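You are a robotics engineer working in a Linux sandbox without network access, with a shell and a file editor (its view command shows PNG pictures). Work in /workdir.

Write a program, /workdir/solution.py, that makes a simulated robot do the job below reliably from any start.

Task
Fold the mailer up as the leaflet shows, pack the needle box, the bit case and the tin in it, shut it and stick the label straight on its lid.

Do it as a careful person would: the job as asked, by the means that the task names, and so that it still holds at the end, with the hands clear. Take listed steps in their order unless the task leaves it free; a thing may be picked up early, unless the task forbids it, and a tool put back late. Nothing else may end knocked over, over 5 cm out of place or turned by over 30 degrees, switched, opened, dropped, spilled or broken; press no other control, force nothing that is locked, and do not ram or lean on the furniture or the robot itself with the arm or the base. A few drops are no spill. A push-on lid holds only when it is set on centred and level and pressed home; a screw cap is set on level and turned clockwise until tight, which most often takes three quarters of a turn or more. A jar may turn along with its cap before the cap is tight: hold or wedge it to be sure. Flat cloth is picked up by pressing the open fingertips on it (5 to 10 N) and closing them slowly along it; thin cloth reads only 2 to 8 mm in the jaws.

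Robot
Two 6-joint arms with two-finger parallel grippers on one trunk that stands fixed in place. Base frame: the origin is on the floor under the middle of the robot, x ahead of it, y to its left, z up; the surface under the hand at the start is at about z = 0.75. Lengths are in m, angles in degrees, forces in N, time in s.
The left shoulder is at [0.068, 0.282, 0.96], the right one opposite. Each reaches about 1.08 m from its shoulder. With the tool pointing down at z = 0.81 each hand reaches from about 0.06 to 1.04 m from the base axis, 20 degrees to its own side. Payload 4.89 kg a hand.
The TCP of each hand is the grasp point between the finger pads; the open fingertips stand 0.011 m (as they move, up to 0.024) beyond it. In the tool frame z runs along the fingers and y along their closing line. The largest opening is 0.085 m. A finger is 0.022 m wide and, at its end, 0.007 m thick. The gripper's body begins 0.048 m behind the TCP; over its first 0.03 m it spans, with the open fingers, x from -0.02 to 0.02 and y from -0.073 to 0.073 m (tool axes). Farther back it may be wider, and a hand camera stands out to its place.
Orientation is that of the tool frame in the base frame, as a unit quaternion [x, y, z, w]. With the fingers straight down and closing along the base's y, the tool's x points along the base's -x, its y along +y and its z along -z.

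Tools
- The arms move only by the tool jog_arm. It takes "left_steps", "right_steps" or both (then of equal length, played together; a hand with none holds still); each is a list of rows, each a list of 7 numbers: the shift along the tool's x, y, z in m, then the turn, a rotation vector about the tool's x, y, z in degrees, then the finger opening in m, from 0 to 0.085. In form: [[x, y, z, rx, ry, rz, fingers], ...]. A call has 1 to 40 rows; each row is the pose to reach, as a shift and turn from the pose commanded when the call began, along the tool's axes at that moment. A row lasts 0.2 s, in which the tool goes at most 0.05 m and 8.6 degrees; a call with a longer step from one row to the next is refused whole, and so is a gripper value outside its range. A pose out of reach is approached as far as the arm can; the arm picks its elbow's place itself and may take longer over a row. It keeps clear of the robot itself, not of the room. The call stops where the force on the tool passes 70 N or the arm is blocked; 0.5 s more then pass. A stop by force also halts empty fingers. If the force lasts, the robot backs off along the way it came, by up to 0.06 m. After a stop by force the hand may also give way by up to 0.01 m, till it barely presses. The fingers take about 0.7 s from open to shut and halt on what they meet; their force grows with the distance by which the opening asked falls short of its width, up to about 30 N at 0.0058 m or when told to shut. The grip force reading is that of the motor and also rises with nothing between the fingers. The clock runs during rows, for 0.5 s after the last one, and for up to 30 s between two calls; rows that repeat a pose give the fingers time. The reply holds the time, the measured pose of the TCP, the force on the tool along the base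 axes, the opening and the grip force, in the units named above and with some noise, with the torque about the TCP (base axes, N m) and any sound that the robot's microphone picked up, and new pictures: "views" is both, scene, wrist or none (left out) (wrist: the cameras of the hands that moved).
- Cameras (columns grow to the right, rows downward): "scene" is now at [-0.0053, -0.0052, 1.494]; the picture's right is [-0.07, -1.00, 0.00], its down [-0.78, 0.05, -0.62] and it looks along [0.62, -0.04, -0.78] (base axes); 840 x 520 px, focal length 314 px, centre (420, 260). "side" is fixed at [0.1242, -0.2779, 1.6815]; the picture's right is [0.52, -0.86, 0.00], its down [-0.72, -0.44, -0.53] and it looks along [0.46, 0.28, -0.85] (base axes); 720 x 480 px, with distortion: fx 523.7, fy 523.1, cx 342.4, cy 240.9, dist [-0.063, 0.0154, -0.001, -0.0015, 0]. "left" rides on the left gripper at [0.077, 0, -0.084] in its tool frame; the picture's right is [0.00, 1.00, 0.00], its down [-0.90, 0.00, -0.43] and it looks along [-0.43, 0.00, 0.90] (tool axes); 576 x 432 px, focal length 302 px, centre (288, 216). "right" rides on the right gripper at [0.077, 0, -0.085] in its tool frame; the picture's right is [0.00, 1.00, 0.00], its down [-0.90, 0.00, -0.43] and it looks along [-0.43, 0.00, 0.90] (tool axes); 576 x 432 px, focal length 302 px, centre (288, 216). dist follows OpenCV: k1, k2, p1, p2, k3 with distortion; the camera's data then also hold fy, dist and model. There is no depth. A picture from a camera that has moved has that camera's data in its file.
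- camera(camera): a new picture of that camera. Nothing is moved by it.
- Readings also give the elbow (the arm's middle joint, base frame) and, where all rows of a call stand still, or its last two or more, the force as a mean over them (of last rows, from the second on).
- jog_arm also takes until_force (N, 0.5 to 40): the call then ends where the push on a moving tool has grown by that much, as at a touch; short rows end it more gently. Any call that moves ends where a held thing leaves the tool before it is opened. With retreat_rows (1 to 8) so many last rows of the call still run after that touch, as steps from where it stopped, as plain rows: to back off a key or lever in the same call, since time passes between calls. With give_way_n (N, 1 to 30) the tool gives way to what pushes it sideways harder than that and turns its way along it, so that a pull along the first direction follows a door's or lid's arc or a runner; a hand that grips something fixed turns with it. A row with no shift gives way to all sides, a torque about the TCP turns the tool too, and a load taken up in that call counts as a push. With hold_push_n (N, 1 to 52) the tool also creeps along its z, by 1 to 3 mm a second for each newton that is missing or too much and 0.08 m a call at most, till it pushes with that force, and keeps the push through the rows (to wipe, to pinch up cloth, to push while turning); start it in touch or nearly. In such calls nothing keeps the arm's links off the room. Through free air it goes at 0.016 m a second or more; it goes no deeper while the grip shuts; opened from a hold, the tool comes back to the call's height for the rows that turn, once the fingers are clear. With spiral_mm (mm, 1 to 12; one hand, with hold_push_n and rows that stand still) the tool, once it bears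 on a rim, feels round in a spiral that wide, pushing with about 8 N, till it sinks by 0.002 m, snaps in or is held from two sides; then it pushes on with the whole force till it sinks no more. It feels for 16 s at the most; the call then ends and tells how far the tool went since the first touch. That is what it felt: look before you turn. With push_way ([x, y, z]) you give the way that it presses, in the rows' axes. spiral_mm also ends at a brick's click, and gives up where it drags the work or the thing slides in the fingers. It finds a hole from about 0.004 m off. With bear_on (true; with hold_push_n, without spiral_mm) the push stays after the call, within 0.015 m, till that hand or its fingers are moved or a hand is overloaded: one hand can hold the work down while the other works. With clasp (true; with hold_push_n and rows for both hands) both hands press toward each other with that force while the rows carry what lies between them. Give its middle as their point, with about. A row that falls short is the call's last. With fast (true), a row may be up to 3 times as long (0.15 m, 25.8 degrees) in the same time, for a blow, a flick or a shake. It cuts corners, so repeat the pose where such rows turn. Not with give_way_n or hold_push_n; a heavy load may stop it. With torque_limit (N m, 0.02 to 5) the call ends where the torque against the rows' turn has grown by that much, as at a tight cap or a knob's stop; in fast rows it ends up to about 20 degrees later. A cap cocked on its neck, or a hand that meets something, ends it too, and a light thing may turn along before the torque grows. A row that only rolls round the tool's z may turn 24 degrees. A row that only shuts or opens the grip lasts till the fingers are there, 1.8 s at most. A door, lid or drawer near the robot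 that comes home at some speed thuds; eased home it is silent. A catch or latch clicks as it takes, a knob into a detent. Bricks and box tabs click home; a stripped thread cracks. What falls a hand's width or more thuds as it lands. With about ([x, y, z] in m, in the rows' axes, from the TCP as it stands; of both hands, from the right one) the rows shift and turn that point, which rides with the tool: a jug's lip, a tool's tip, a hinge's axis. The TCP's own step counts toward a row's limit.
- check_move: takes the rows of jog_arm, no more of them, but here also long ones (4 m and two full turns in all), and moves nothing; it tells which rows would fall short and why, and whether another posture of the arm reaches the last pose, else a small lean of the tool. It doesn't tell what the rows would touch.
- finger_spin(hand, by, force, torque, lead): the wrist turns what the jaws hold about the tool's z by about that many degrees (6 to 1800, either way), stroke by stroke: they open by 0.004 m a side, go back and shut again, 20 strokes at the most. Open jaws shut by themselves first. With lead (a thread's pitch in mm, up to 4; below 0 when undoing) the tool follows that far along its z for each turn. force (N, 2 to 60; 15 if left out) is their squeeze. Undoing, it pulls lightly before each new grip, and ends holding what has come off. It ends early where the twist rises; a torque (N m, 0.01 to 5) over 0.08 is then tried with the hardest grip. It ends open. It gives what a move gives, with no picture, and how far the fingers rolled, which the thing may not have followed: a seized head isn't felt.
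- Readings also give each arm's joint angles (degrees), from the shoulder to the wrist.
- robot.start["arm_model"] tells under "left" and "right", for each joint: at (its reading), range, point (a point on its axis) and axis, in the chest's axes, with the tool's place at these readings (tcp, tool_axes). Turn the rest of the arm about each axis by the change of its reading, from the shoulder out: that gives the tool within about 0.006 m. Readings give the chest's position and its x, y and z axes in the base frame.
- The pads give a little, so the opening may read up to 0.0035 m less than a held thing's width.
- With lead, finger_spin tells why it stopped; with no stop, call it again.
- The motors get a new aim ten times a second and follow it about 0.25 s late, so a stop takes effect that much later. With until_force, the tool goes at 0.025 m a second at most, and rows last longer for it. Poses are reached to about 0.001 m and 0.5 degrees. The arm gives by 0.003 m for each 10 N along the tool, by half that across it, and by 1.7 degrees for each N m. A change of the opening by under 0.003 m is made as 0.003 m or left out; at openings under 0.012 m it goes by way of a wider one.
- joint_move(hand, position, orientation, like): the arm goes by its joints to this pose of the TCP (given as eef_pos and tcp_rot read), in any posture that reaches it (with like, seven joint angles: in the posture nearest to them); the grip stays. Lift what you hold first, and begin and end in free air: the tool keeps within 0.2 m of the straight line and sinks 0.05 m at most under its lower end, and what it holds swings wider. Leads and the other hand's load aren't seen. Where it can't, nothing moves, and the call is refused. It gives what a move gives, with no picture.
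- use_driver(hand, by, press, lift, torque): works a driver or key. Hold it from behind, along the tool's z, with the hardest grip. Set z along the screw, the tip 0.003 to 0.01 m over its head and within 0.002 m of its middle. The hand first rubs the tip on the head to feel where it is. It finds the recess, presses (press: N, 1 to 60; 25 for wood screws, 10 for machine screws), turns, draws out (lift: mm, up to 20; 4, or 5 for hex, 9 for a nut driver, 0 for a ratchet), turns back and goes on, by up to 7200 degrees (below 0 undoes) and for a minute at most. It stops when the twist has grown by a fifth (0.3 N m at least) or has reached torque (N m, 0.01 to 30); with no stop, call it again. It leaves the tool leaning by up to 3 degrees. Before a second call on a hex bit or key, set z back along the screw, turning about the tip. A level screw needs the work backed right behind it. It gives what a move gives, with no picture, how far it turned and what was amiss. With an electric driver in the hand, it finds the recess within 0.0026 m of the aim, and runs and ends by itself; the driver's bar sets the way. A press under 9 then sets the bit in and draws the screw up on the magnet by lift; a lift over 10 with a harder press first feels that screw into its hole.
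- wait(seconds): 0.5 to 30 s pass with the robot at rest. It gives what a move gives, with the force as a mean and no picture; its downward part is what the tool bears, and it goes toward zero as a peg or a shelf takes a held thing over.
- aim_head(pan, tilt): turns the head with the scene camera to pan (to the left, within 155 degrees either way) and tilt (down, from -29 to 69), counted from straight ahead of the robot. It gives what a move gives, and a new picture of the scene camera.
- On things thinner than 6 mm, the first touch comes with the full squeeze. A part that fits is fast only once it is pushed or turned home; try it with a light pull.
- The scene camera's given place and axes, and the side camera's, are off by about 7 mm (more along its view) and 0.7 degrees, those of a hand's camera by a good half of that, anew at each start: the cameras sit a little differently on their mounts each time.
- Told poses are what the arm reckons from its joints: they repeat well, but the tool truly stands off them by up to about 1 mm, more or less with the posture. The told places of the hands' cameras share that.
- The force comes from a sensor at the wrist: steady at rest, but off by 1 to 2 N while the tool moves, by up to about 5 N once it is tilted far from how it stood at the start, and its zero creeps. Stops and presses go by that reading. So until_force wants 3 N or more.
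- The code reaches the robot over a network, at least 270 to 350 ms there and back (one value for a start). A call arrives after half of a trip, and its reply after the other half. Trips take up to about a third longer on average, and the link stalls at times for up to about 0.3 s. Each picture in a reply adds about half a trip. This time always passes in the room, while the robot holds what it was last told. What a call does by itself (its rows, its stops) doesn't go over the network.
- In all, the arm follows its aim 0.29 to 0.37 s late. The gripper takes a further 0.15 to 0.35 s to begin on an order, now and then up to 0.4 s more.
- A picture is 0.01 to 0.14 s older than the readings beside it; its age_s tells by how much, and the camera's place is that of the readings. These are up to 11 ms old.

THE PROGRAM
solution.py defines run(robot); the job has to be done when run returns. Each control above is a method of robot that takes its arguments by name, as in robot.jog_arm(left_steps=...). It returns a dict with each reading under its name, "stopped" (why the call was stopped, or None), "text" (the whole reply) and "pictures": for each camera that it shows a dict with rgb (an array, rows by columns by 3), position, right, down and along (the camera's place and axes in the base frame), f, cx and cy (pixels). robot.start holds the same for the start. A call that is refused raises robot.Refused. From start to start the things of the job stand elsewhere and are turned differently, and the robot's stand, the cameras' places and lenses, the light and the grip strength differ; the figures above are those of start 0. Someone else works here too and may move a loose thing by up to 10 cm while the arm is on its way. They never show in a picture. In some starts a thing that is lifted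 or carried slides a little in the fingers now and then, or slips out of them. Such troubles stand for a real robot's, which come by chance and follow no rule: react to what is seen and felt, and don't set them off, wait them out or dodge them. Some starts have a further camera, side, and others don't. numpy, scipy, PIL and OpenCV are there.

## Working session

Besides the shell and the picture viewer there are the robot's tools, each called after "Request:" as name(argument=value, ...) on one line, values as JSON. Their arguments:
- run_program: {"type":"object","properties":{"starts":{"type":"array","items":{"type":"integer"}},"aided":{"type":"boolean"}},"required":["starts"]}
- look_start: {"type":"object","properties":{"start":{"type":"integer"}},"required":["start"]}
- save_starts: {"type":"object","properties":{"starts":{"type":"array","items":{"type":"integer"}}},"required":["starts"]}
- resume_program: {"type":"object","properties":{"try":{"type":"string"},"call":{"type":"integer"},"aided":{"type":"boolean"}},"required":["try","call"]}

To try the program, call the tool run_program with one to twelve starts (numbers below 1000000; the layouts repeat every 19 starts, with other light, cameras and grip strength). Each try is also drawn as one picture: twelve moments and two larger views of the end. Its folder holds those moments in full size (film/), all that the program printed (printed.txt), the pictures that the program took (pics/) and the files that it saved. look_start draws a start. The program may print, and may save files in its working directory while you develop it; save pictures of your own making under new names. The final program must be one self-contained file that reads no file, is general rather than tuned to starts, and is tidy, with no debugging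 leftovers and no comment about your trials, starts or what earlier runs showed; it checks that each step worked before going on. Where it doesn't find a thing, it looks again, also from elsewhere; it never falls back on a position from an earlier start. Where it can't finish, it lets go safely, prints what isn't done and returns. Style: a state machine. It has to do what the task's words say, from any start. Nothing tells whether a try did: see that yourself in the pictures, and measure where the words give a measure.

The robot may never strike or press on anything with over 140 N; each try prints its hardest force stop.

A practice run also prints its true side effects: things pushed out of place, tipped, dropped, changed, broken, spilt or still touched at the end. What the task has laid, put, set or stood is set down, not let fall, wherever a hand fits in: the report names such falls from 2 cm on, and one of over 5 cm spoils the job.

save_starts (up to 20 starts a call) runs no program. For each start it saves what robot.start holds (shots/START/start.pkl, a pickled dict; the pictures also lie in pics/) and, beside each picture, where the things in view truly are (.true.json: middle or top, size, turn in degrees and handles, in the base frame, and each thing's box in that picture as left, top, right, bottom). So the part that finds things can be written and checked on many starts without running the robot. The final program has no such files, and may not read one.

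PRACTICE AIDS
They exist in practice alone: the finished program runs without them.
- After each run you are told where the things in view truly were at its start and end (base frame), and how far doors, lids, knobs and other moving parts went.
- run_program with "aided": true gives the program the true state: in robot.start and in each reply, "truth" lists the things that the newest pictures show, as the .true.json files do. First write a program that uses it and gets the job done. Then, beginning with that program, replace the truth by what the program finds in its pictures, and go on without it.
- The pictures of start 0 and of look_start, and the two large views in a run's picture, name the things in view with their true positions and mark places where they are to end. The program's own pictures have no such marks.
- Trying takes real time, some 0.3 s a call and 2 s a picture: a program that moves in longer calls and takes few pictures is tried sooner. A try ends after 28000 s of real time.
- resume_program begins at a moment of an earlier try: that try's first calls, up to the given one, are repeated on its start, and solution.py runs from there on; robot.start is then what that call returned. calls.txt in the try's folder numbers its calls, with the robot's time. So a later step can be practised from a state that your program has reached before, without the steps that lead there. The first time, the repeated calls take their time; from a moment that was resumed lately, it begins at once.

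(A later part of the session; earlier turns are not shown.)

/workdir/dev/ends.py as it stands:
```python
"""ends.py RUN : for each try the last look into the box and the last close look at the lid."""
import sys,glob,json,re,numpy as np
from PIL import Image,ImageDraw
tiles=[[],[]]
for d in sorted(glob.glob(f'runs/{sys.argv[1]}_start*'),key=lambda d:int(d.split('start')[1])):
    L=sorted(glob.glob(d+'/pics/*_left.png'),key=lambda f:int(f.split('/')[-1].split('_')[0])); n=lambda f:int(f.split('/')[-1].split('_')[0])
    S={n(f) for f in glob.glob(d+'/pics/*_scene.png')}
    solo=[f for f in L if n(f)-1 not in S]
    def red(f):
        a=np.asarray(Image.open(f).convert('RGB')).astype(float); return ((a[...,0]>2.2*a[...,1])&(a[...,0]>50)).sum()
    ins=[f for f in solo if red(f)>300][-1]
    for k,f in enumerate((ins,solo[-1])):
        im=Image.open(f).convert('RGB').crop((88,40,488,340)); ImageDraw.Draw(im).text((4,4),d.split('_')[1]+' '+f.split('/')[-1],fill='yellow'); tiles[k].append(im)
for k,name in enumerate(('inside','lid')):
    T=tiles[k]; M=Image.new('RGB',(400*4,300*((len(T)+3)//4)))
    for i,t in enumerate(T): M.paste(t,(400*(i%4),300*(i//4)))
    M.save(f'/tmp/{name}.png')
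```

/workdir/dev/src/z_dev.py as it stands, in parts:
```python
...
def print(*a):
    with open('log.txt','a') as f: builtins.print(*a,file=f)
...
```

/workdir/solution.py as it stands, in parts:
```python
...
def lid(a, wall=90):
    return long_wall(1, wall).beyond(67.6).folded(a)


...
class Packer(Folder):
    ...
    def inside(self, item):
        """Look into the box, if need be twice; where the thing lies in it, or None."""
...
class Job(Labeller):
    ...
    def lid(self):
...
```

View /tmp/inside.png

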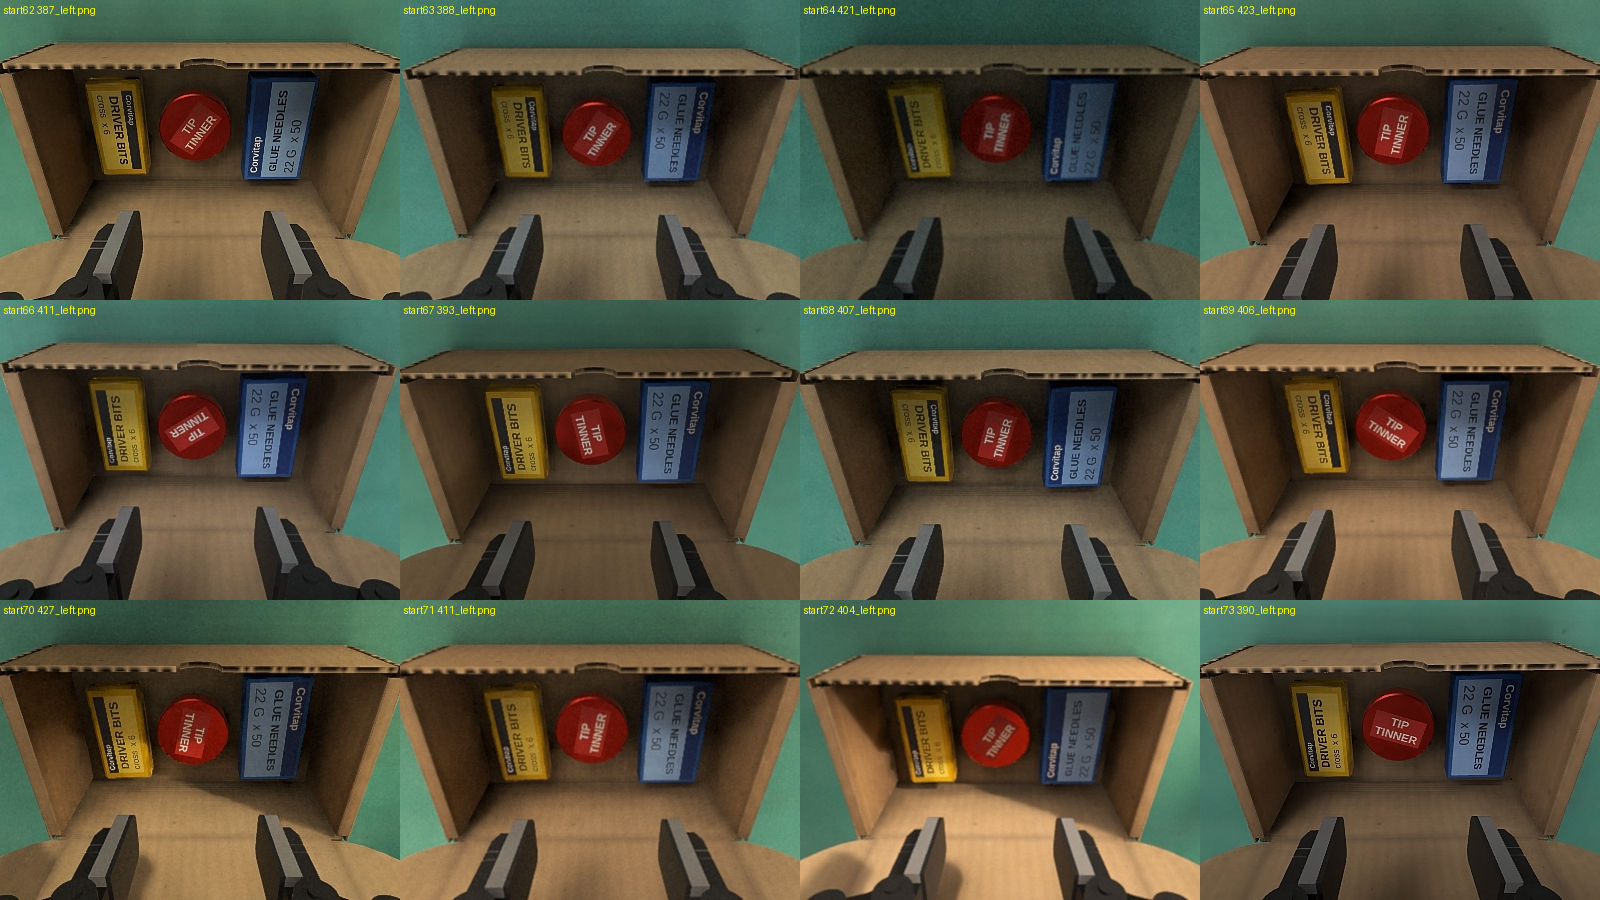

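View /tmp/lid.png

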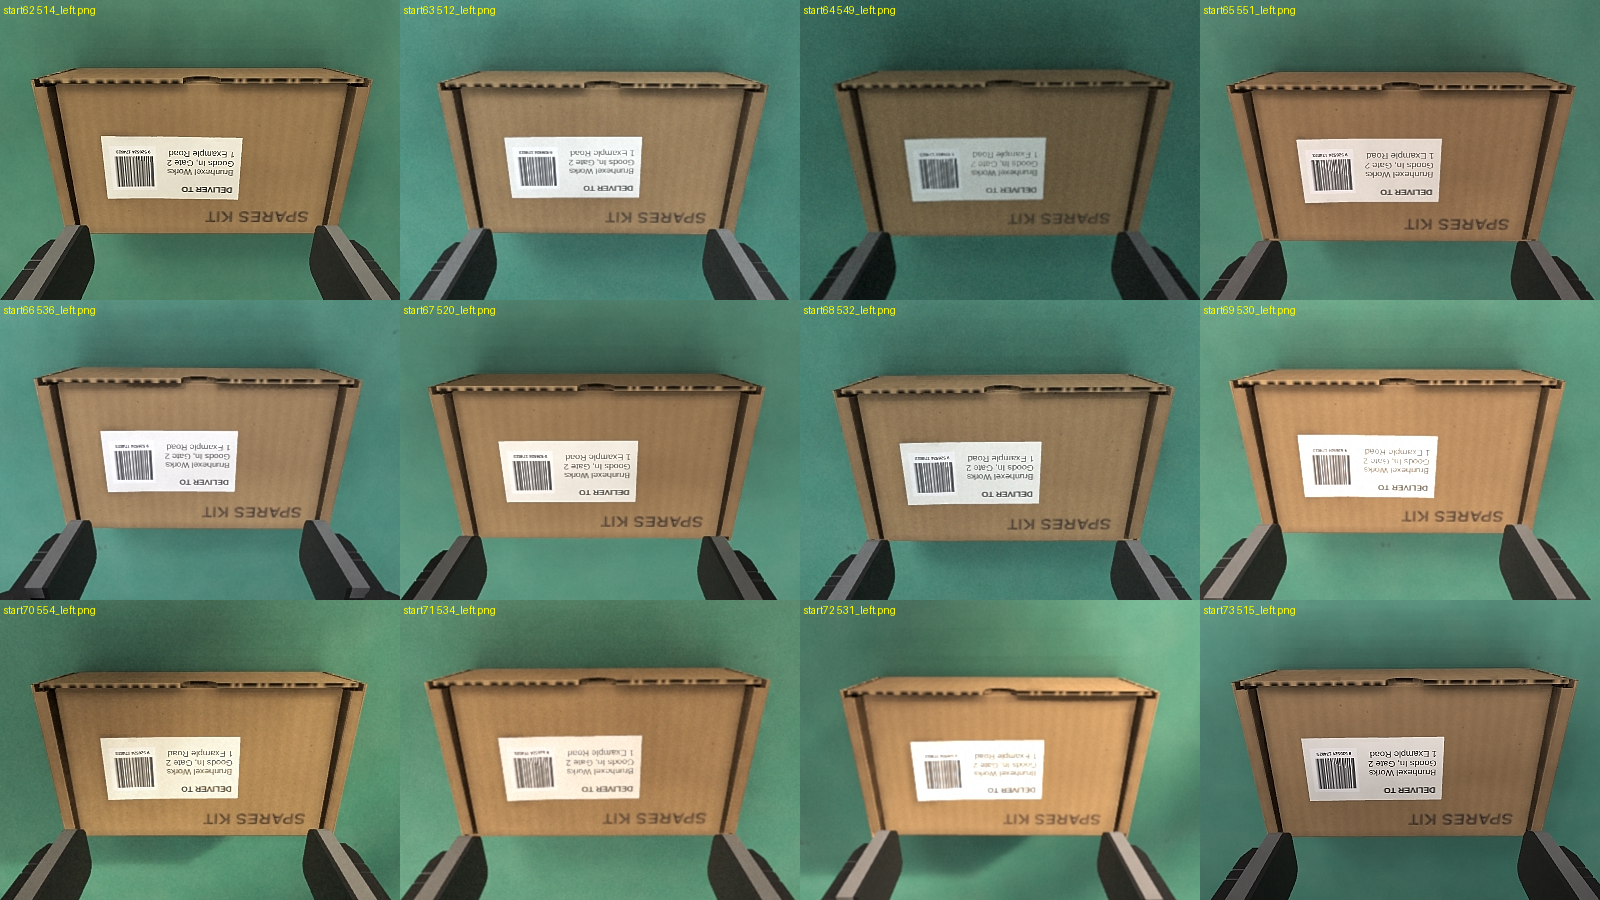

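```bash
cd /workdir; md5sum solution.py
```

```text
dbf76dd8901e052cb7c53c8ee0714d1c  solution.py
```

Request:
run_program(starts=[74,75,76,77,78,79,80], aided=false)

```text
start 74: the program ran to its end; ended at 977 s after 490 calls; force stops 0; side effects: none; picture: runs/054_start74/film.png
truly, at the start (base frame, m): mailer middle [0.494, 0.116, 0.752], turned -78.0 degrees; needle box middle [0.751, 0.43, 0.759], turned -173.0 degrees; mailer inside top [0.498, 0.117, 0.753], turned -78.0 degrees; bit case middle [0.56, 0.533, 0.758], turned -155.0 degrees; tin middle [0.462, 0.463, 0.758], turned -170.0 degrees; label middle [0.594, -0.172, 0.826], turned -122.0 degrees; mailer right back ear middle [0.604, 0.018, 0.752], turned to -0.0 degrees (shut 90.0, open 0.0); mailer right outer wall middle [0.522, -0.014, 0.752], turned to 0.0 degrees (shut 90.0, open 0.0); mailer back wall middle [0.581, 0.134, 0.752], turned to 0.0 degrees (shut 90.0, open 0.0); mailer right wall top middle [0.53, -0.05, 0.752], turned to -0.0 degrees (shut 90.0, open 0.0); mailer right lid wing middle [0.688, 0.043, 0.751], turned to 0.0 degrees (shut 90.0, open 0.0); mailer right inner wall middle [0.537, -0.086, 0.752], turned to -0.0 degrees (shut 90.0, open 0.0); mailer right front ear middle [0.434, -0.018, 0.752], turned to 0.0 degrees (shut 90.0, open 0.0); mailer lid middle [0.665, 0.152, 0.751], turned to 0.0 degrees (shut 90.0, open 0.0); mailer front wall middle [0.409, 0.098, 0.752], turned to -0.0 degrees (shut 90.0, open 0.0); mailer left back ear middle [0.554, 0.25, 0.751], turned to -0.0 degrees (shut 90.0, open 0.0)
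truly, at the end (base frame, m): mailer middle [0.521, 0.176, 0.751], turned -93.0 degrees; needle box middle [0.524, 0.229, 0.762], turned 179.0 degrees; mailer inside top [0.525, 0.176, 0.753], turned -93.0 degrees; bit case middle [0.521, 0.119, 0.761], turned 180.0 degrees; tin middle [0.521, 0.172, 0.761], turned -171.0 degrees; label middle [0.519, 0.157, 0.819], turned -93.0 degrees; mailer right wall top middle [0.517, 0.081, 0.82], turned to 85.0 degrees (shut 90.0, open 0.0); mailer left wall top middle [0.525, 0.271, 0.82], turned to 86.8 degrees (shut 90.0, open 0.0); mailer right front ear middle [0.486, 0.083, 0.784], turned to 89.7 degrees (shut 90.0, open 0.0); mailer left front ear middle [0.495, 0.272, 0.784], turned to 89.5 degrees (shut 90.0, open 0.0); mailer right outer wall middle [0.516, 0.078, 0.786], turned to 89.6 degrees (shut 90.0, open 0.0); mailer left outer wall middle [0.525, 0.275, 0.786], turned to 89.6 degrees (shut 90.0, open 0.0); mailer right inner wall middle [0.517, 0.085, 0.787], turned to 94.4 degrees (shut 90.0, open 0.0); mailer right lid wing middle [0.519, 0.091, 0.792], turned to 94.2 degrees (shut 90.0, open 0.0); mailer left lid wing middle [0.526, 0.261, 0.792], turned to 93.6 degrees (shut 90.0, open 0.0); mailer left inner wall middle [0.525, 0.267, 0.786], turned to 92.5 degrees (shut 90.0, open 0.0)
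truly, parts that move: mailer right back ear turns from 90 (shut) to 0 (open) degrees: -0 at the start, -13.1 to 159.5 on the way, 89.5 at the end; mailer right outer wall turns from 90 (shut) to 0 (open) degrees: 0 at the start, 0 to 90.4 on the way, 89.6 at the end; mailer back wall turns from 90 (shut) to 0 (open) degrees: 0 at the start, -0.1 to 148.1 on the way, 91 at the end; mailer right wall top turns from 90 (shut) to 0 (open) degrees: -0 at the start, -3.1 to 86.9 on the way, 85 at the end; mailer right lid wing turns from 90 (shut) to 0 (open) degrees: 0 at the start, 0 to 162 on the way, 94.2 at the end; mailer right inner wall turns from 90 (shut) to 0 (open) degrees: -0 at the start, -0 to 125.7 on the way, 94.4 at the end; mailer right front ear turns from 90 (shut) to 0 (open) degrees: 0 at the start, -33.1 to 160.4 on the way, 89.7 at the end; mailer lid turns from 90 (shut) to 0 (open) degrees: 0 at the start, -2.1 to 91.5 on the way, 91.5 at the end
The mailer is folded, packed, shut and labelled.

start 75: the program ran to its end; ended at 1053 s after 531 calls; force stops 0; side effects: none; picture: runs/054_start75/film.png
truly, at the start (base frame, m): mailer middle [0.627, -0.001, 0.752], turned -72.0 degrees; needle box middle [0.577, 0.328, 0.759], turned -3.0 degrees; mailer inside top [0.631, 0.0, 0.753], turned -72.0 degrees; bit case middle [0.691, 0.206, 0.758], turned -102.0 degrees; tin middle [0.806, 0.316, 0.758], turned 1.0 degrees; label middle [0.501, -0.318, 0.826], turned -118.0 degrees; mailer right front ear middle [0.581, -0.141, 0.752], turned to 0.0 degrees (shut 90.0, open 0.0); mailer right outer wall middle [0.668, -0.127, 0.752], turned to 0.0 degrees (shut 90.0, open 0.0); mailer right wall top middle [0.68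, -0.163, 0.752], turned to -0.0 degrees (shut 90.0, open 0.0); mailer right inner wall middle [0.691, -0.198, 0.752], turned to -0.0 degrees (shut 90.0, open 0.0); label feeder middle [0.555, -0.347, 0.787], turned -118.0 degrees; mailer front wall middle [0.544, -0.028, 0.752], turned to -0.0 degrees (shut 90.0, open 0.0); mailer left inner wall middle [0.563, 0.195, 0.752], turned to -0.0 degrees (shut 90.0, open 0.0); mailer left lid wing middle [0.758, 0.159, 0.751], turned to 0.0 degrees (shut 90.0, open 0.0); mailer right back ear middle [0.746, -0.088, 0.752], turned to -0.0 degrees (shut 90.0, open 0.0); mailer left back ear middle [0.673, 0.139, 0.752], turned to -0.0 degrees (shut 90.0, open 0.0)
truly, at the end (base frame, m): mailer middle [0.571, 0.11, 0.751], turned -93.0 degrees; needle box middle [0.574, 0.163, 0.762], turned -2.0 degrees; mailer inside top [0.575, 0.11, 0.753], turned -93.0 degrees; bit case middle [0.572, 0.052, 0.761], turned 179.0 degrees; tin middle [0.569, 0.106, 0.761], turned -2.0 degrees; label middle [0.571, 0.091, 0.819], turned -94.0 degrees; mailer left wall top middle [0.575, 0.205, 0.82], turned to 87.0 degrees (shut 90.0, open 0.0); mailer right wall top middle [0.567, 0.015, 0.82], turned to 87.3 degrees (shut 90.0, open 0.0); mailer right front ear middle [0.537, 0.016, 0.784], turned to 89.6 degrees (shut 90.0, open 0.0); mailer left front ear middle [0.545, 0.206, 0.784], turned to 89.5 degrees (shut 90.0, open 0.0); mailer left outer wall middle [0.576, 0.208, 0.786], turned to 89.6 degrees (shut 90.0, open 0.0); mailer right outer wall middle [0.567, 0.011, 0.786], turned to 89.6 degrees (shut 90.0, open 0.0); mailer left lid wing middle [0.577, 0.195, 0.792], turned to 94.3 degrees (shut 90.0, open 0.0); mailer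 left inner wall middle [0.575, 0.201, 0.786], turned to 92.4 degrees (shut 90.0, open 0.0); mailer right inner wall middle [0.567, 0.018, 0.786], turned to 92.1 degrees (shut 90.0, open 0.0); mailer right lid wing middle [0.569, 0.025, 0.792], turned to 94.6 degrees (shut 90.0, open 0.0)
truly, parts that move: mailer right front ear turns from 90 (shut) to 0 (open) degrees: 0 at the start, -33.7 to 162.1 on the way, 89.6 at the end; mailer right outer wall turns from 90 (shut) to 0 (open) degrees: 0 at the start, 0 to 90.4 on the way, 89.6 at the end; mailer right wall top turns from 90 (shut) to 0 (open) degrees: -0 at the start, -3.1 to 89 on the way, 87.3 at the end; mailer right inner wall turns from 90 (shut) to 0 (open) degrees: -0 at the start, -0 to 125.9 on the way, 92.1 at the end; mailer front wall turns from 90 (shut) to 0 (open) degrees: -0 at the start, -0 to 148.6 on the way, 89.3 at the end; mailer left inner wall turns from 90 (shut) to 0 (open) degrees: -0 at the start, -0 to 128.1 on the way, 92.4 at the end; mailer left lid wing turns from 90 (shut) to 0 (open) degrees: 0 at the start, 0 to 162.2 on the way, 94.3 at the end; mailer right back ear turns from 90 (shut) to 0 (open) degrees: -0 at the start, -13.1 to 158.9 on the way, 89.5 at the end
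Could not pack the bit case: the bit case is not where it was
The mailer is folded, packed, shut and labelled.

start 76: the program ran to its end; ended at 1031 s after 526 calls; force stops 0; side effects: none; picture: runs/054_start76/film.png
truly, at the start (base frame, m): mailer middle [0.626, -0.102, 0.752], turned -77.0 degrees; needle box middle [0.702, 0.174, 0.759], turned -54.0 degrees; mailer inside top [0.63, -0.101, 0.753], turned -77.0 degrees; bit case middle [0.508, 0.332, 0.758], turned 22.0 degrees; tin middle [0.532, 0.216, 0.758], turned -138.0 degrees; label middle [0.501, -0.419, 0.826], turned -123.0 degrees; mailer right front ear middle [0.568, -0.237, 0.752], turned to 0.0 degrees (shut 90.0, open 0.0); mailer right outer wall middle [0.655, -0.231, 0.752], turned to 0.0 degrees (shut 90.0, open 0.0); mailer right wall top middle [0.664, -0.268, 0.752], turned to -0.0 degrees (shut 90.0, open 0.0); mailer right inner wall middle [0.672, -0.304, 0.752], turned to -0.0 degrees (shut 90.0, open 0.0); mailer left inner wall middle [0.581, 0.099, 0.752], turned to -0.0 degrees (shut 90.0, open 0.0); mailer right back ear middle [0.737, -0.199, 0.752], turned to -0.0 degrees (shut 90.0, open 0.0); mailer front wall middle [0.541, -0.121, 0.752], turned to -0.0 degrees (shut 90.0, open 0.0); mailer left wall top middle [0.589, 0.064, 0.752], turned to -0.0 degrees (shut 90.0, open 0.0); label feeder middle [0.552, -0.453, 0.787], turned -123.0 degrees; mailer back wall middle [0.712, -0.083, 0.752], turned to 0.0 degrees (shut 90.0, open 0.0)
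truly, at the end (base frame, m): mailer middle [0.566, 0.121, 0.751], turned -90.0 degrees; needle box middle [0.568, 0.174, 0.762], turned 1.0 degrees; mailer inside top [0.57, 0.121, 0.753], turned -90.0 degrees; bit case middle [0.57, 0.064, 0.761], turned 2.0 degrees; tin middle [0.566, 0.116, 0.761], turned -139.0 degrees; label middle [0.566, 0.102, 0.819], turned -91.0 degrees; mailer left wall top middle [0.567, 0.216, 0.82], turned to 87.8 degrees (shut 90.0, open 0.0); mailer right wall top middle [0.565, 0.026, 0.82], turned to 85.7 degrees (shut 90.0, open 0.0); mailer left front ear middle [0.537, 0.217, 0.784], turned to 89.5 degrees (shut 90.0, open 0.0); mailer left outer wall middle [0.567, 0.22, 0.786], turned to 89.6 degrees (shut 90.0, open 0.0); mailer right front ear middle [0.535, 0.026, 0.784], turned to 89.7 degrees (shut 90.0, open 0.0); mailer right outer wall middle [0.565, 0.023, 0.786], turned to 89.6 degrees (shut 90.0, open 0.0); mailer left lid wing middle [0.569, 0.207, 0.792], turned to 92.9 degrees (shut 90.0, open 0.0); mailer left inner wall middle [0.567, 0.213, 0.786], turned to 91.6 degrees (shut 90.0, open 0.0); mailer right lid wing middle [0.567, 0.035, 0.792], turned to 92.6 degrees (shut 90.0, open 0.0); mailer right inner wall middle [0.566, 0.03, 0.787], turned to 93.6 degrees (shut 90.0, open 0.0)
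truly, parts that move: mailer right front ear turns from 90 (shut) to 0 (open) degrees: 0 at the start, -33 to 164.1 on the way, 89.7 at the end; mailer right outer wall turns from 90 (shut) to 0 (open) degrees: 0 at the start, 0 to 90.4 on the way, 89.6 at the end; mailer right wall top turns from 90 (shut) to 0 (open) degrees: -0 at the start, -3.1 to 87.5 on the way, 85.7 at the end; mailer right inner wall turns from 90 (shut) to 0 (open) degrees: -0 at the start, -0 to 127.7 on the way, 93.6 at the end; mailer left inner wall turns from 90 (shut) to 0 (open) degrees: -0 at the start, -0 to 127 on the way, 91.6 at the end; mailer right back ear turns from 90 (shut) to 0 (open) degrees: -0 at the start, -13.1 to 156.2 on the way, 89.5 at the end; mailer front wall turns from 90 (shut) to 0 (open) degrees: -0 at the start, -0 to 148.8 on the way, 89.4 at the end; mailer left wall top turns from 90 (shut) to 0 (open) degrees: -0 at the start, -2.9 to 89.8 on the way, 87.8 at the end
The mailer is folded, packed, shut and labelled.

start 77: the program ran to its end; ended at 987 s after 474 calls; force stops 0; side effects: none; picture: runs/054_start77/film.png
truly, at the start (base frame, m): mailer middle [0.449, 0.074, 0.752], turned -94.0 degrees; needle box middle [0.446, 0.512, 0.759], turned 84.0 degrees; mailer inside top [0.453, 0.074, 0.753], turned -94.0 degrees; bit case middle [0.501, 0.411, 0.758], turned -122.0 degrees; tin middle [0.625, 0.321, 0.758], turned 17.0 degrees; label middle [0.529, -0.23, 0.826], turned -115.0 degrees; mailer right back ear middle [0.527, -0.051, 0.752], turned to -0.0 degrees (shut 90.0, open 0.0); mailer right lid wing middle [0.614, -0.05, 0.751], turned to 0.0 degrees (shut 90.0, open 0.0); mailer right outer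 wall middle [0.439, -0.058, 0.752], turned to 0.0 degrees (shut 90.0, open 0.0); mailer right wall top middle [0.437, -0.095, 0.752], turned to -0.0 degrees (shut 90.0, open 0.0); mailer back wall middle [0.537, 0.068, 0.752], turned to 0.0 degrees (shut 90.0, open 0.0); label feeder middle [0.584, -0.256, 0.787], turned -115.0 degrees; mailer lid middle [0.623, 0.062, 0.751], turned to 0.0 degrees (shut 90.0, open 0.0); mailer right inner wall middle [0.434, -0.132, 0.752], turned to -0.0 degrees (shut 90.0, open 0.0); mailer left inner wall middle [0.463, 0.28, 0.752], turned to -0.0 degrees (shut 90.0, open 0.0); mailer tuck flap middle [0.705, 0.056, 0.751], turned to 0.0 degrees (shut 90.0, open 0.0)
truly, at the end (base frame, m): mailer middle [0.461, 0.132, 0.751], turned -94.0 degrees; needle box middle [0.467, 0.186, 0.762], turned -4.0 degrees; mailer inside top [0.465, 0.132, 0.753], turned -94.0 degrees; bit case middle [0.459, 0.076, 0.761], turned 177.0 degrees; tin middle [0.46, 0.129, 0.761], turned 11.0 degrees; label middle [0.459, 0.109, 0.819], turned -95.0 degrees; mailer left wall top middle [0.469, 0.227, 0.82], turned to 87.7 degrees (shut 90.0, open 0.0); mailer right wall top middle [0.454, 0.038, 0.82], turned to 86.2 degrees (shut 90.0, open 0.0); mailer left front ear middle [0.439, 0.23, 0.784], turned to 89.5 degrees (shut 90.0, open 0.0); mailer right front ear middle [0.424, 0.04, 0.784], turned to 89.7 degrees (shut 90.0, open 0.0); mailer left outer wall middle [0.469, 0.231, 0.786], turned to 89.6 degrees (shut 90.0, open 0.0); mailer right outer wall middle [0.454, 0.034, 0.786], turned to 89.6 degrees (shut 90.0, open 0.0); mailer left lid wing middle [0.47, 0.218, 0.792], turned to 93.0 degrees (shut 90.0, open 0.0); mailer left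 inner wall middle [0.469, 0.224, 0.786], turned to 91.7 degrees (shut 90.0, open 0.0); mailer right lid wing middle [0.457, 0.047, 0.792], turned to 93.5 degrees (shut 90.0, open 0.0); mailer right inner wall middle [0.454, 0.041, 0.787], turned to 93.2 degrees (shut 90.0, open 0.0)
truly, parts that move: mailer right back ear turns from 90 (shut) to 0 (open) degrees: -0 at the start, -13.1 to 158.3 on the way, 89.5 at the end; mailer right lid wing turns from 90 (shut) to 0 (open) degrees: 0 at the start, 0 to 162.3 on the way, 93.5 at the end; mailer right outer wall turns from 90 (shut) to 0 (open) degrees: 0 at the start, 0 to 90.4 on the way, 89.6 at the end; mailer right wall top turns from 90 (shut) to 0 (open) degrees: -0 at the start, -3.1 to 87.9 on the way, 86.2 at the end; mailer back wall turns from 90 (shut) to 0 (open) degrees: 0 at the start, -0.1 to 148 on the way, 91 at the end; mailer lid turns from 90 (shut) to 0 (open) degrees: 0 at the start, -2.4 to 91.5 on the way, 91.5 at the end; mailer right inner wall turns from 90 (shut) to 0 (open) degrees: -0 at the start, -0 to 124.9 on the way, 93.2 at the end; mailer left inner wall turns from 90 (shut) to 0 (open) degrees: -0 at the start, -0 to 126.2 on the way, 91.7 at the end
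The mailer is folded, packed, shut and labelled.

start 78: the program ran to its end; ended at 997 s after 497 calls; force stops 0; side effects: none; picture: runs/054_start78/film.png
truly, at the start (base frame, m): mailer middle [0.743, 0.028, 0.752], turned -99.0 degrees; needle box middle [0.906, 0.268, 0.759], turned 163.0 degrees; mailer inside top [0.747, 0.028, 0.753], turned -99.0 degrees; bit case middle [0.766, 0.399, 0.758], turned 46.0 degrees; tin middle [0.659, 0.423, 0.758], turned 56.0 degrees; label middle [0.767, -0.277, 0.826], turned -59.0 degrees; mailer right front ear middle [0.639, -0.076, 0.752], turned to 0.0 degrees (shut 90.0, open 0.0); mailer left front ear middle [0.675, 0.159, 0.752], turned to 0.0 degrees (shut 90.0, open 0.0); mailer right inner wall middle [0.711, -0.176, 0.752], turned to -0.0 degrees (shut 90.0, open 0.0); mailer right wall top middle [0.717, -0.14, 0.752], turned to -0.0 degrees (shut 90.0, open 0.0); mailer right outer wall middle [0.723, -0.103, 0.752], turned to 0.0 degrees (shut 90.0, open 0.0); mailer left inner wall middle [0.774, 0.232, 0.752], turned to -0.0 degrees (shut 90.0, open 0.0); mailer left wall top middle [0.768, 0.196, 0.752], turned to -0.0 degrees (shut 90.0, open 0.0); mailer left outer wall middle [0.763, 0.159, 0.752], turned to 0.0 degrees (shut 90.0, open 0.0); mailer front wall middle [0.656, 0.041, 0.752], turned to -0.0 degrees (shut 90.0, open 0.0); label feeder middle [0.82, -0.246, 0.787], turned -59.0 degrees
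truly, at the end (base frame, m): mailer middle [0.667, 0.11, 0.751], turned -97.0 degrees; needle box middle [0.674, 0.163, 0.762], turned 174.0 degrees; mailer inside top [0.67, 0.11, 0.753], turned -97.0 degrees; bit case middle [0.664, 0.053, 0.761], turned -5.0 degrees; tin middle [0.664, 0.105, 0.761], turned 49.0 degrees; label middle [0.665, 0.09, 0.82], turned -97.0 degrees; mailer left wall top middle [0.678, 0.205, 0.82], turned to 85.1 degrees (shut 90.0, open 0.0); mailer right wall top middle [0.655, 0.016, 0.82], turned to 83.9 degrees (shut 90.0, open 0.0); mailer left front ear middle [0.648, 0.208, 0.784], turned to 89.5 degrees (shut 90.0, open 0.0); mailer right front ear middle [0.625, 0.02, 0.784], turned to 89.6 degrees (shut 90.0, open 0.0); mailer left outer wall middle [0.679, 0.208, 0.786], turned to 89.6 degrees (shut 90.0, open 0.0); mailer right outer wall middle [0.654, 0.013, 0.786], turned to 89.6 degrees (shut 90.0, open 0.0); mailer left lid wing middle [0.679, 0.195, 0.792], turned to 93.6 degrees (shut 90.0, open 0.0); mailer left inner wall middle [0.678, 0.201, 0.787], turned to 94.2 degrees (shut 90.0, open 0.0); mailer right lid wing middle [0.658, 0.025, 0.792], turned to 93.0 degrees (shut 90.0, open 0.0); mailer right inner wall middle [0.655, 0.02, 0.787], turned to 95.5 degrees (shut 90.0, open 0.0)
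truly, parts that move: mailer right front ear turns from 90 (shut) to 0 (open) degrees: 0 at the start, -33.8 to 159.6 on the way, 89.6 at the end; mailer left front ear turns from 90 (shut) to 0 (open) degrees: 0 at the start, -25.4 to 162.7 on the way, 89.5 at the end; mailer right inner wall turns from 90 (shut) to 0 (open) degrees: -0 at the start, -0 to 126.9 on the way, 95.5 at the end; mailer right wall top turns from 90 (shut) to 0 (open) degrees: -0 at the start, -3 to 85.6 on the way, 83.9 at the end; mailer right outer wall turns from 90 (shut) to 0 (open) degrees: 0 at the start, 0 to 90.4 on the way, 89.6 at the end; mailer left inner wall turns from 90 (shut) to 0 (open) degrees: -0 at the start, -0 to 127.1 on the way, 94.2 at the end; mailer left wall top turns from 90 (shut) to 0 (open) degrees: -0 at the start, -2.9 to 87.2 on the way, 85.1 at the end; mailer left outer wall turns from 90 (shut) to 0 (open) degrees: 0 at the start, 0 to 90.5 on the way, 89.6 at the end
The mailer is folded, packed, shut and labelled.

start 79: the program ran to its end; ended at 990 s after 475 calls; force stops 0; side effects: none; picture: runs/054_start79/film.png
truly, at the start (base frame, m): mailer middle [0.621, 0.134, 0.752], turned -99.0 degrees; needle box middle [0.652, 0.552, 0.759], turned 135.0 degrees; mailer inside top [0.625, 0.133, 0.753], turned -99.0 degrees; bit case middle [0.777, 0.343, 0.758], turned 103.0 degrees; tin middle [0.84, 0.45, 0.758], turned 55.0 degrees; label middle [0.716, -0.269, 0.826], turned -68.0 degrees; mailer right inner wall middle [0.588, -0.07, 0.752], turned to -0.0 degrees (shut 90.0, open 0.0); mailer left front ear middle [0.554, 0.265, 0.752], turned to 0.0 degrees (shut 90.0, open 0.0); mailer right wall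 top middle [0.594, -0.034, 0.752], turned to -0.0 degrees (shut 90.0, open 0.0); mailer right outer wall middle [0.6, 0.003, 0.752], turned to 0.0 degrees (shut 90.0, open 0.0); mailer right front ear middle [0.516, 0.031, 0.752], turned to 0.0 degrees (shut 90.0, open 0.0); mailer left inner wall middle [0.654, 0.338, 0.752], turned to -0.0 degrees (shut 90.0, open 0.0); mailer left wall top middle [0.648, 0.302, 0.752], turned to -0.0 degrees (shut 90.0, open 0.0); mailer right back ear middle [0.687, 0.003, 0.752], turned to -0.0 degrees (shut 90.0, open 0.0); mailer left outer wall middle [0.642, 0.265, 0.752], turned to 0.0 degrees (shut 90.0, open 0.0); mailer front wall middle [0.534, 0.148, 0.752], turned to -0.0 degrees (shut 90.0, open 0.0)
truly, at the end (base frame, m): mailer middle [0.617, 0.12, 0.751], turned -92.0 degrees; needle box middle [0.62, 0.174, 0.762], turned 179.0 degrees; mailer inside top [0.621, 0.12, 0.753], turned -92.0 degrees; bit case middle [0.62, 0.064, 0.761], turned -180.0 degrees; tin middle [0.616, 0.116, 0.761], turned 55.0 degrees; label middle [0.617, 0.102, 0.819], turned -91.0 degrees; mailer right wall top middle [0.614, 0.025, 0.82], turned to 86.0 degrees (shut 90.0, open 0.0); mailer left wall top middle [0.621, 0.215, 0.82], turned to 86.7 degrees (shut 90.0, open 0.0); mailer right front ear middle [0.583, 0.026, 0.784], turned to 89.7 degrees (shut 90.0, open 0.0); mailer left front ear middle [0.59, 0.216, 0.784], turned to 89.5 degrees (shut 90.0, open 0.0); mailer right outer wall middle [0.614, 0.021, 0.786], turned to 89.6 degrees (shut 90.0, open 0.0); mailer left outer wall middle [0.621, 0.218, 0.786], turned to 89.6 degrees (shut 90.0, open 0.0); mailer right lid wing middle [0.616, 0.035, 0.792], turned to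 93.8 degrees (shut 90.0, open 0.0); mailer right inner wall middle [0.614, 0.029, 0.787], turned to 93.4 degrees (shut 90.0, open 0.0); mailer left lid wing middle [0.622, 0.205, 0.792], turned to 93.1 degrees (shut 90.0, open 0.0); mailer left inner wall middle [0.621, 0.211, 0.786], turned to 92.7 degrees (shut 90.0, open 0.0)
truly, parts that move: mailer right inner wall turns from 90 (shut) to 0 (open) degrees: -0 at the start, -0 to 125 on the way, 93.4 at the end; mailer left front ear turns from 90 (shut) to 0 (open) degrees: 0 at the start, -27.8 to 161.4 on the way, 89.5 at the end; mailer right wall top turns from 90 (shut) to 0 (open) degrees: -0 at the start, -3.1 to 87.6 on the way, 86 at the end; mailer right outer wall turns from 90 (shut) to 0 (open) degrees: 0 at the start, 0 to 90.4 on the way, 89.6 at the end; mailer right front ear turns from 90 (shut) to 0 (open) degrees: 0 at the start, -32.9 to 161.9 on the way, 89.7 at the end; mailer left inner wall turns from 90 (shut) to 0 (open) degrees: -0 at the start, -0 to 129.3 on the way, 92.7 at the end; mailer left wall top turns from 90 (shut) to 0 (open) degrees: -0 at the start, -3 to 88.8 on the way, 86.7 at the end; mailer right back ear turns from 90 (shut) to 0 (open) degrees: -0 at the start, -13.1 to 157.5 on the way, 89.5 at the end
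The mailer is folded, packed, shut and labelled.

start 80: the program ran to its end; ended at 1069 s after 508 calls; force stops 0; side effects: none; picture: runs/054_start80/film.png
truly, at the start (base frame, m): mailer middle [0.556, -0.055, 0.752], turned -92.0 degrees; needle box middle [0.53, 0.261, 0.759], turned 130.0 degrees; mailer inside top [0.56, -0.055, 0.753], turned -92.0 degrees; bit case middle [0.663, 0.202, 0.758], turned 38.0 degrees; tin middle [0.766, 0.273, 0.758], turned 42.0 degrees; label middle [0.564, -0.394, 0.826], turned -69.0 degrees; mailer right back ear middle [0.638, -0.177, 0.752], turned to -0.0 degrees (shut 90.0, open 0.0); mailer right outer wall middle [0.551, -0.187, 0.752], turned to 0.0 degrees (shut 90.0, open 0.0); mailer right wall top middle [0.549, -0.225, 0.752], turned to -0.0 degrees (shut 90.0, open 0.0); mailer right inner wall middle [0.548, -0.261, 0.752], turned to -0.0 degrees (shut 90.0, open 0.0); label feeder middle [0.621, -0.372, 0.787], turned -69.0 degrees; mailer right lid wing middle [0.725, -0.174, 0.751], turned to 0.0 degrees (shut 90.0, open 0.0); mailer back wall middle [0.644, -0.058, 0.752], turned to 0.0 degrees (shut 90.0, open 0.0); mailer right front ear middle [0.465, -0.17, 0.752], turned to 0.0 degrees (shut 90.0, open 0.0); mailer lid middle [0.73, -0.062, 0.751], turned to 0.0 degrees (shut 90.0, open 0.0); mailer front wall middle [0.468, -0.052, 0.752], turned to -0.0 degrees (shut 90.0, open 0.0)
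truly, at the end (base frame, m): mailer middle [0.507, 0.126, 0.751], turned -98.0 degrees; needle box middle [0.516, 0.18, 0.762], turned 173.0 degrees; mailer inside top [0.511, 0.126, 0.753], turned -98.0 degrees; bit case middle [0.504, 0.069, 0.761], turned -6.0 degrees; tin middle [0.507, 0.122, 0.761], turned 32.0 degrees; label middle [0.505, 0.107, 0.819], turned -97.0 degrees; mailer right wall top middle [0.495, 0.032, 0.82], turned to 86.3 degrees (shut 90.0, open 0.0); mailer left wall top middle [0.52, 0.22, 0.82], turned to 88.3 degrees (shut 90.0, open 0.0); mailer right front ear middle [0.465, 0.036, 0.784], turned to 89.7 degrees (shut 90.0, open 0.0); mailer left front ear middle [0.49, 0.224, 0.784], turned to 89.5 degrees (shut 90.0, open 0.0); mailer right outer wall middle [0.494, 0.028, 0.786], turned to 89.6 degrees (shut 90.0, open 0.0); mailer left outer wall middle [0.521, 0.224, 0.786], turned to 89.6 degrees (shut 90.0, open 0.0); mailer right inner wall middle [0.495, 0.035, 0.786], turned to 93.1 degrees (shut 90.0, open 0.0); mailer left lid wing middle [0.521, 0.21, 0.792], turned to 93.7 degrees (shut 90.0, open 0.0); mailer right lid wing middle [0.498, 0.042, 0.792], turned to 95.0 degrees (shut 90.0, open 0.0); mailer left inner wall middle [0.52, 0.217, 0.786], turned to 91.1 degrees (shut 90.0, open 0.0)
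truly, parts that move: mailer right back ear turns from 90 (shut) to 0 (open) degrees: -0 at the start, -10.4 to 160 on the way, 89.5 at the end; mailer right outer wall turns from 90 (shut) to 0 (open) degrees: 0 at the start, 0 to 90.4 on the way, 89.6 at the end; mailer right wall top turns from 90 (shut) to 0 (open) degrees: -0 at the start, -3 to 88 on the way, 86.3 at the end; mailer right inner wall turns from 90 (shut) to 0 (open) degrees: -0 at the start, -0.1 to 125.9 on the way, 93.1 at the end; mailer right lid wing turns from 90 (shut) to 0 (open) degrees: 0 at the start, 0 to 163.2 on the way, 95 at the end; mailer back wall turns from 90 (shut) to 0 (open) degrees: 0 at the start, -0.1 to 146.4 on the way, 91 at the end; mailer right front ear turns from 90 (shut) to 0 (open) degrees: 0 at the start, -33.8 to 161 on the way, 89.7 at the end; mailer lid turns from 90 (shut) to 0 (open) degrees: 0 at the start, -2.3 to 91.5 on the way, 91.5 at the end
Could not move the things out of the way: stopped in row 10 (left hand): the held thing left the tool; the commanded pose is now the measured one
The mailer is folded, packed, shut and labelled.
```

```bash
cd /workdir; python3 dev/ends.py 054; python3 - <<'E'
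from PIL import Image
a,b=Image.open('/tmp/inside.png'),Image.open('/tmp/lid.png')
o=Image.new('RGB',(1600,1200)); o.paste(a.crop((0,0,1600,600)),(0,0)); o.paste(b.crop((0,0,1600,600)),(0,600)); o.resize((1200,900),Image.LANCZOS).save('/tmp/m.png')
E
md5sum solution.py backup/solution_053.py; grep -nE "open\(|truth|note\(|start ?[0-9]|run 0" solution.py; grep -n "#" solution.py | cut -c1-130
```

```text
dbf76dd8901e052cb7c53c8ee0714d1c  solution.py
dbf76dd8901e052cb7c53c8ee0714d1c  backup/solution_053.py
31:# ---------------------------------------------------------------- geometry
119:EAR, INNER, WING, FLAP, LID, WALL = 49.0, 66.4, 58.5, 62.5, 105.4, 68.5  # the panels' lengths
120:NOTCH = (132.5, 68.5)  # where the jaws straddle an ear's end, beside a side wall of the blank
121:SHUT, FEEDER = 70.0, 76.0  # the heights of the shut lid and of the label on its feeder
153:# ---------------------------------------------------------------- arms
302:# ---------------------------------------------------------------- seeing
514:Item = namedtuple("Item", "name length width height colour")  # colour is positive on the thing
625:# ---------------------------------------------------------------- hand work
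1078:# ---------------------------------------------------------------- the state machine
```

View /tmp/m.png

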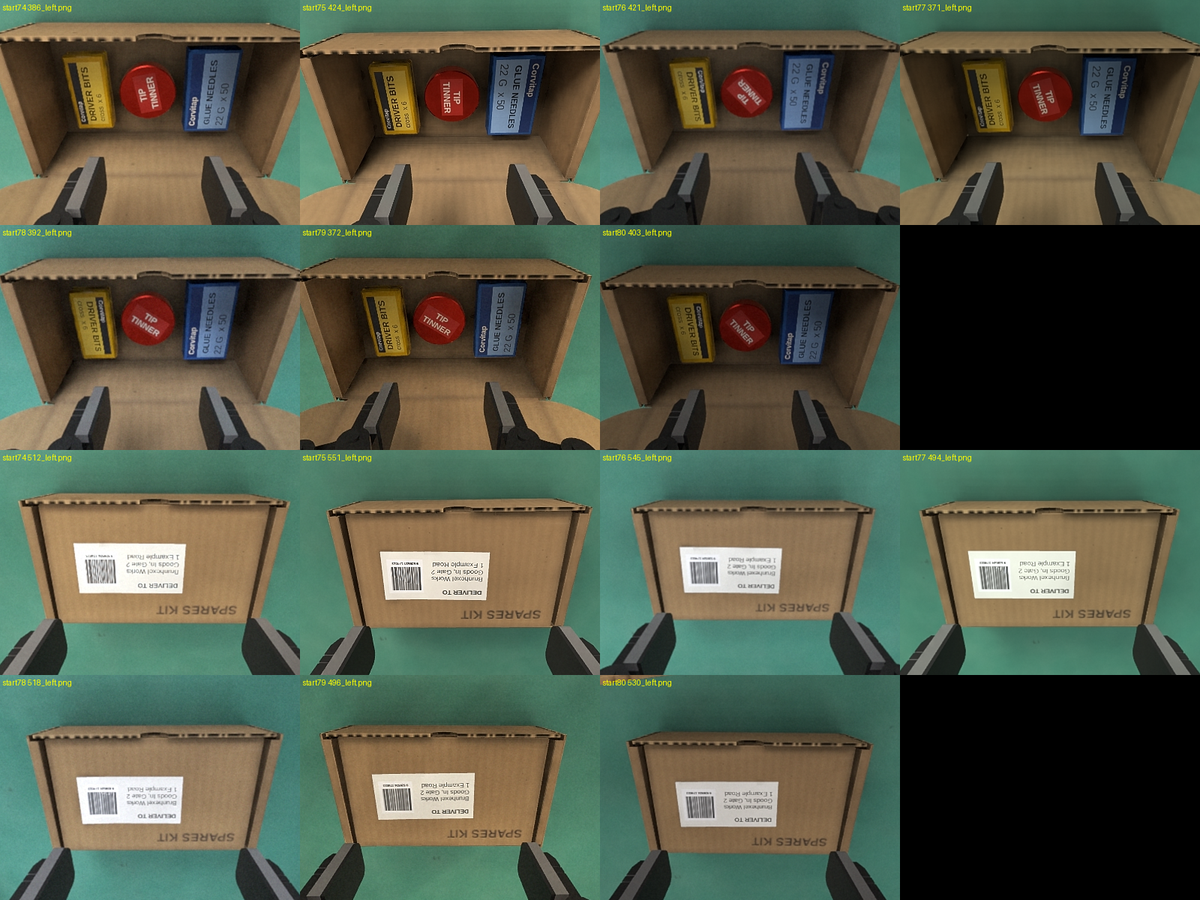

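```bash
cd /workdir && md5sum solution.py backup/solution_053.py && python3 -c "import ast;ast.parse(open('solution.py').read());print('parses')" && wc -l solution.py && grep -nE "open\(|truth|pickle|imread|imwrite|np\.load|np\.save" solution.py | head
```

```text
dbf76dd8901e052cb7c53c8ee0714d1c  solution.py
dbf76dd8901e052cb7c53c8ee0714d1c  backup/solution_053.py
parses
1314 solution.py
```

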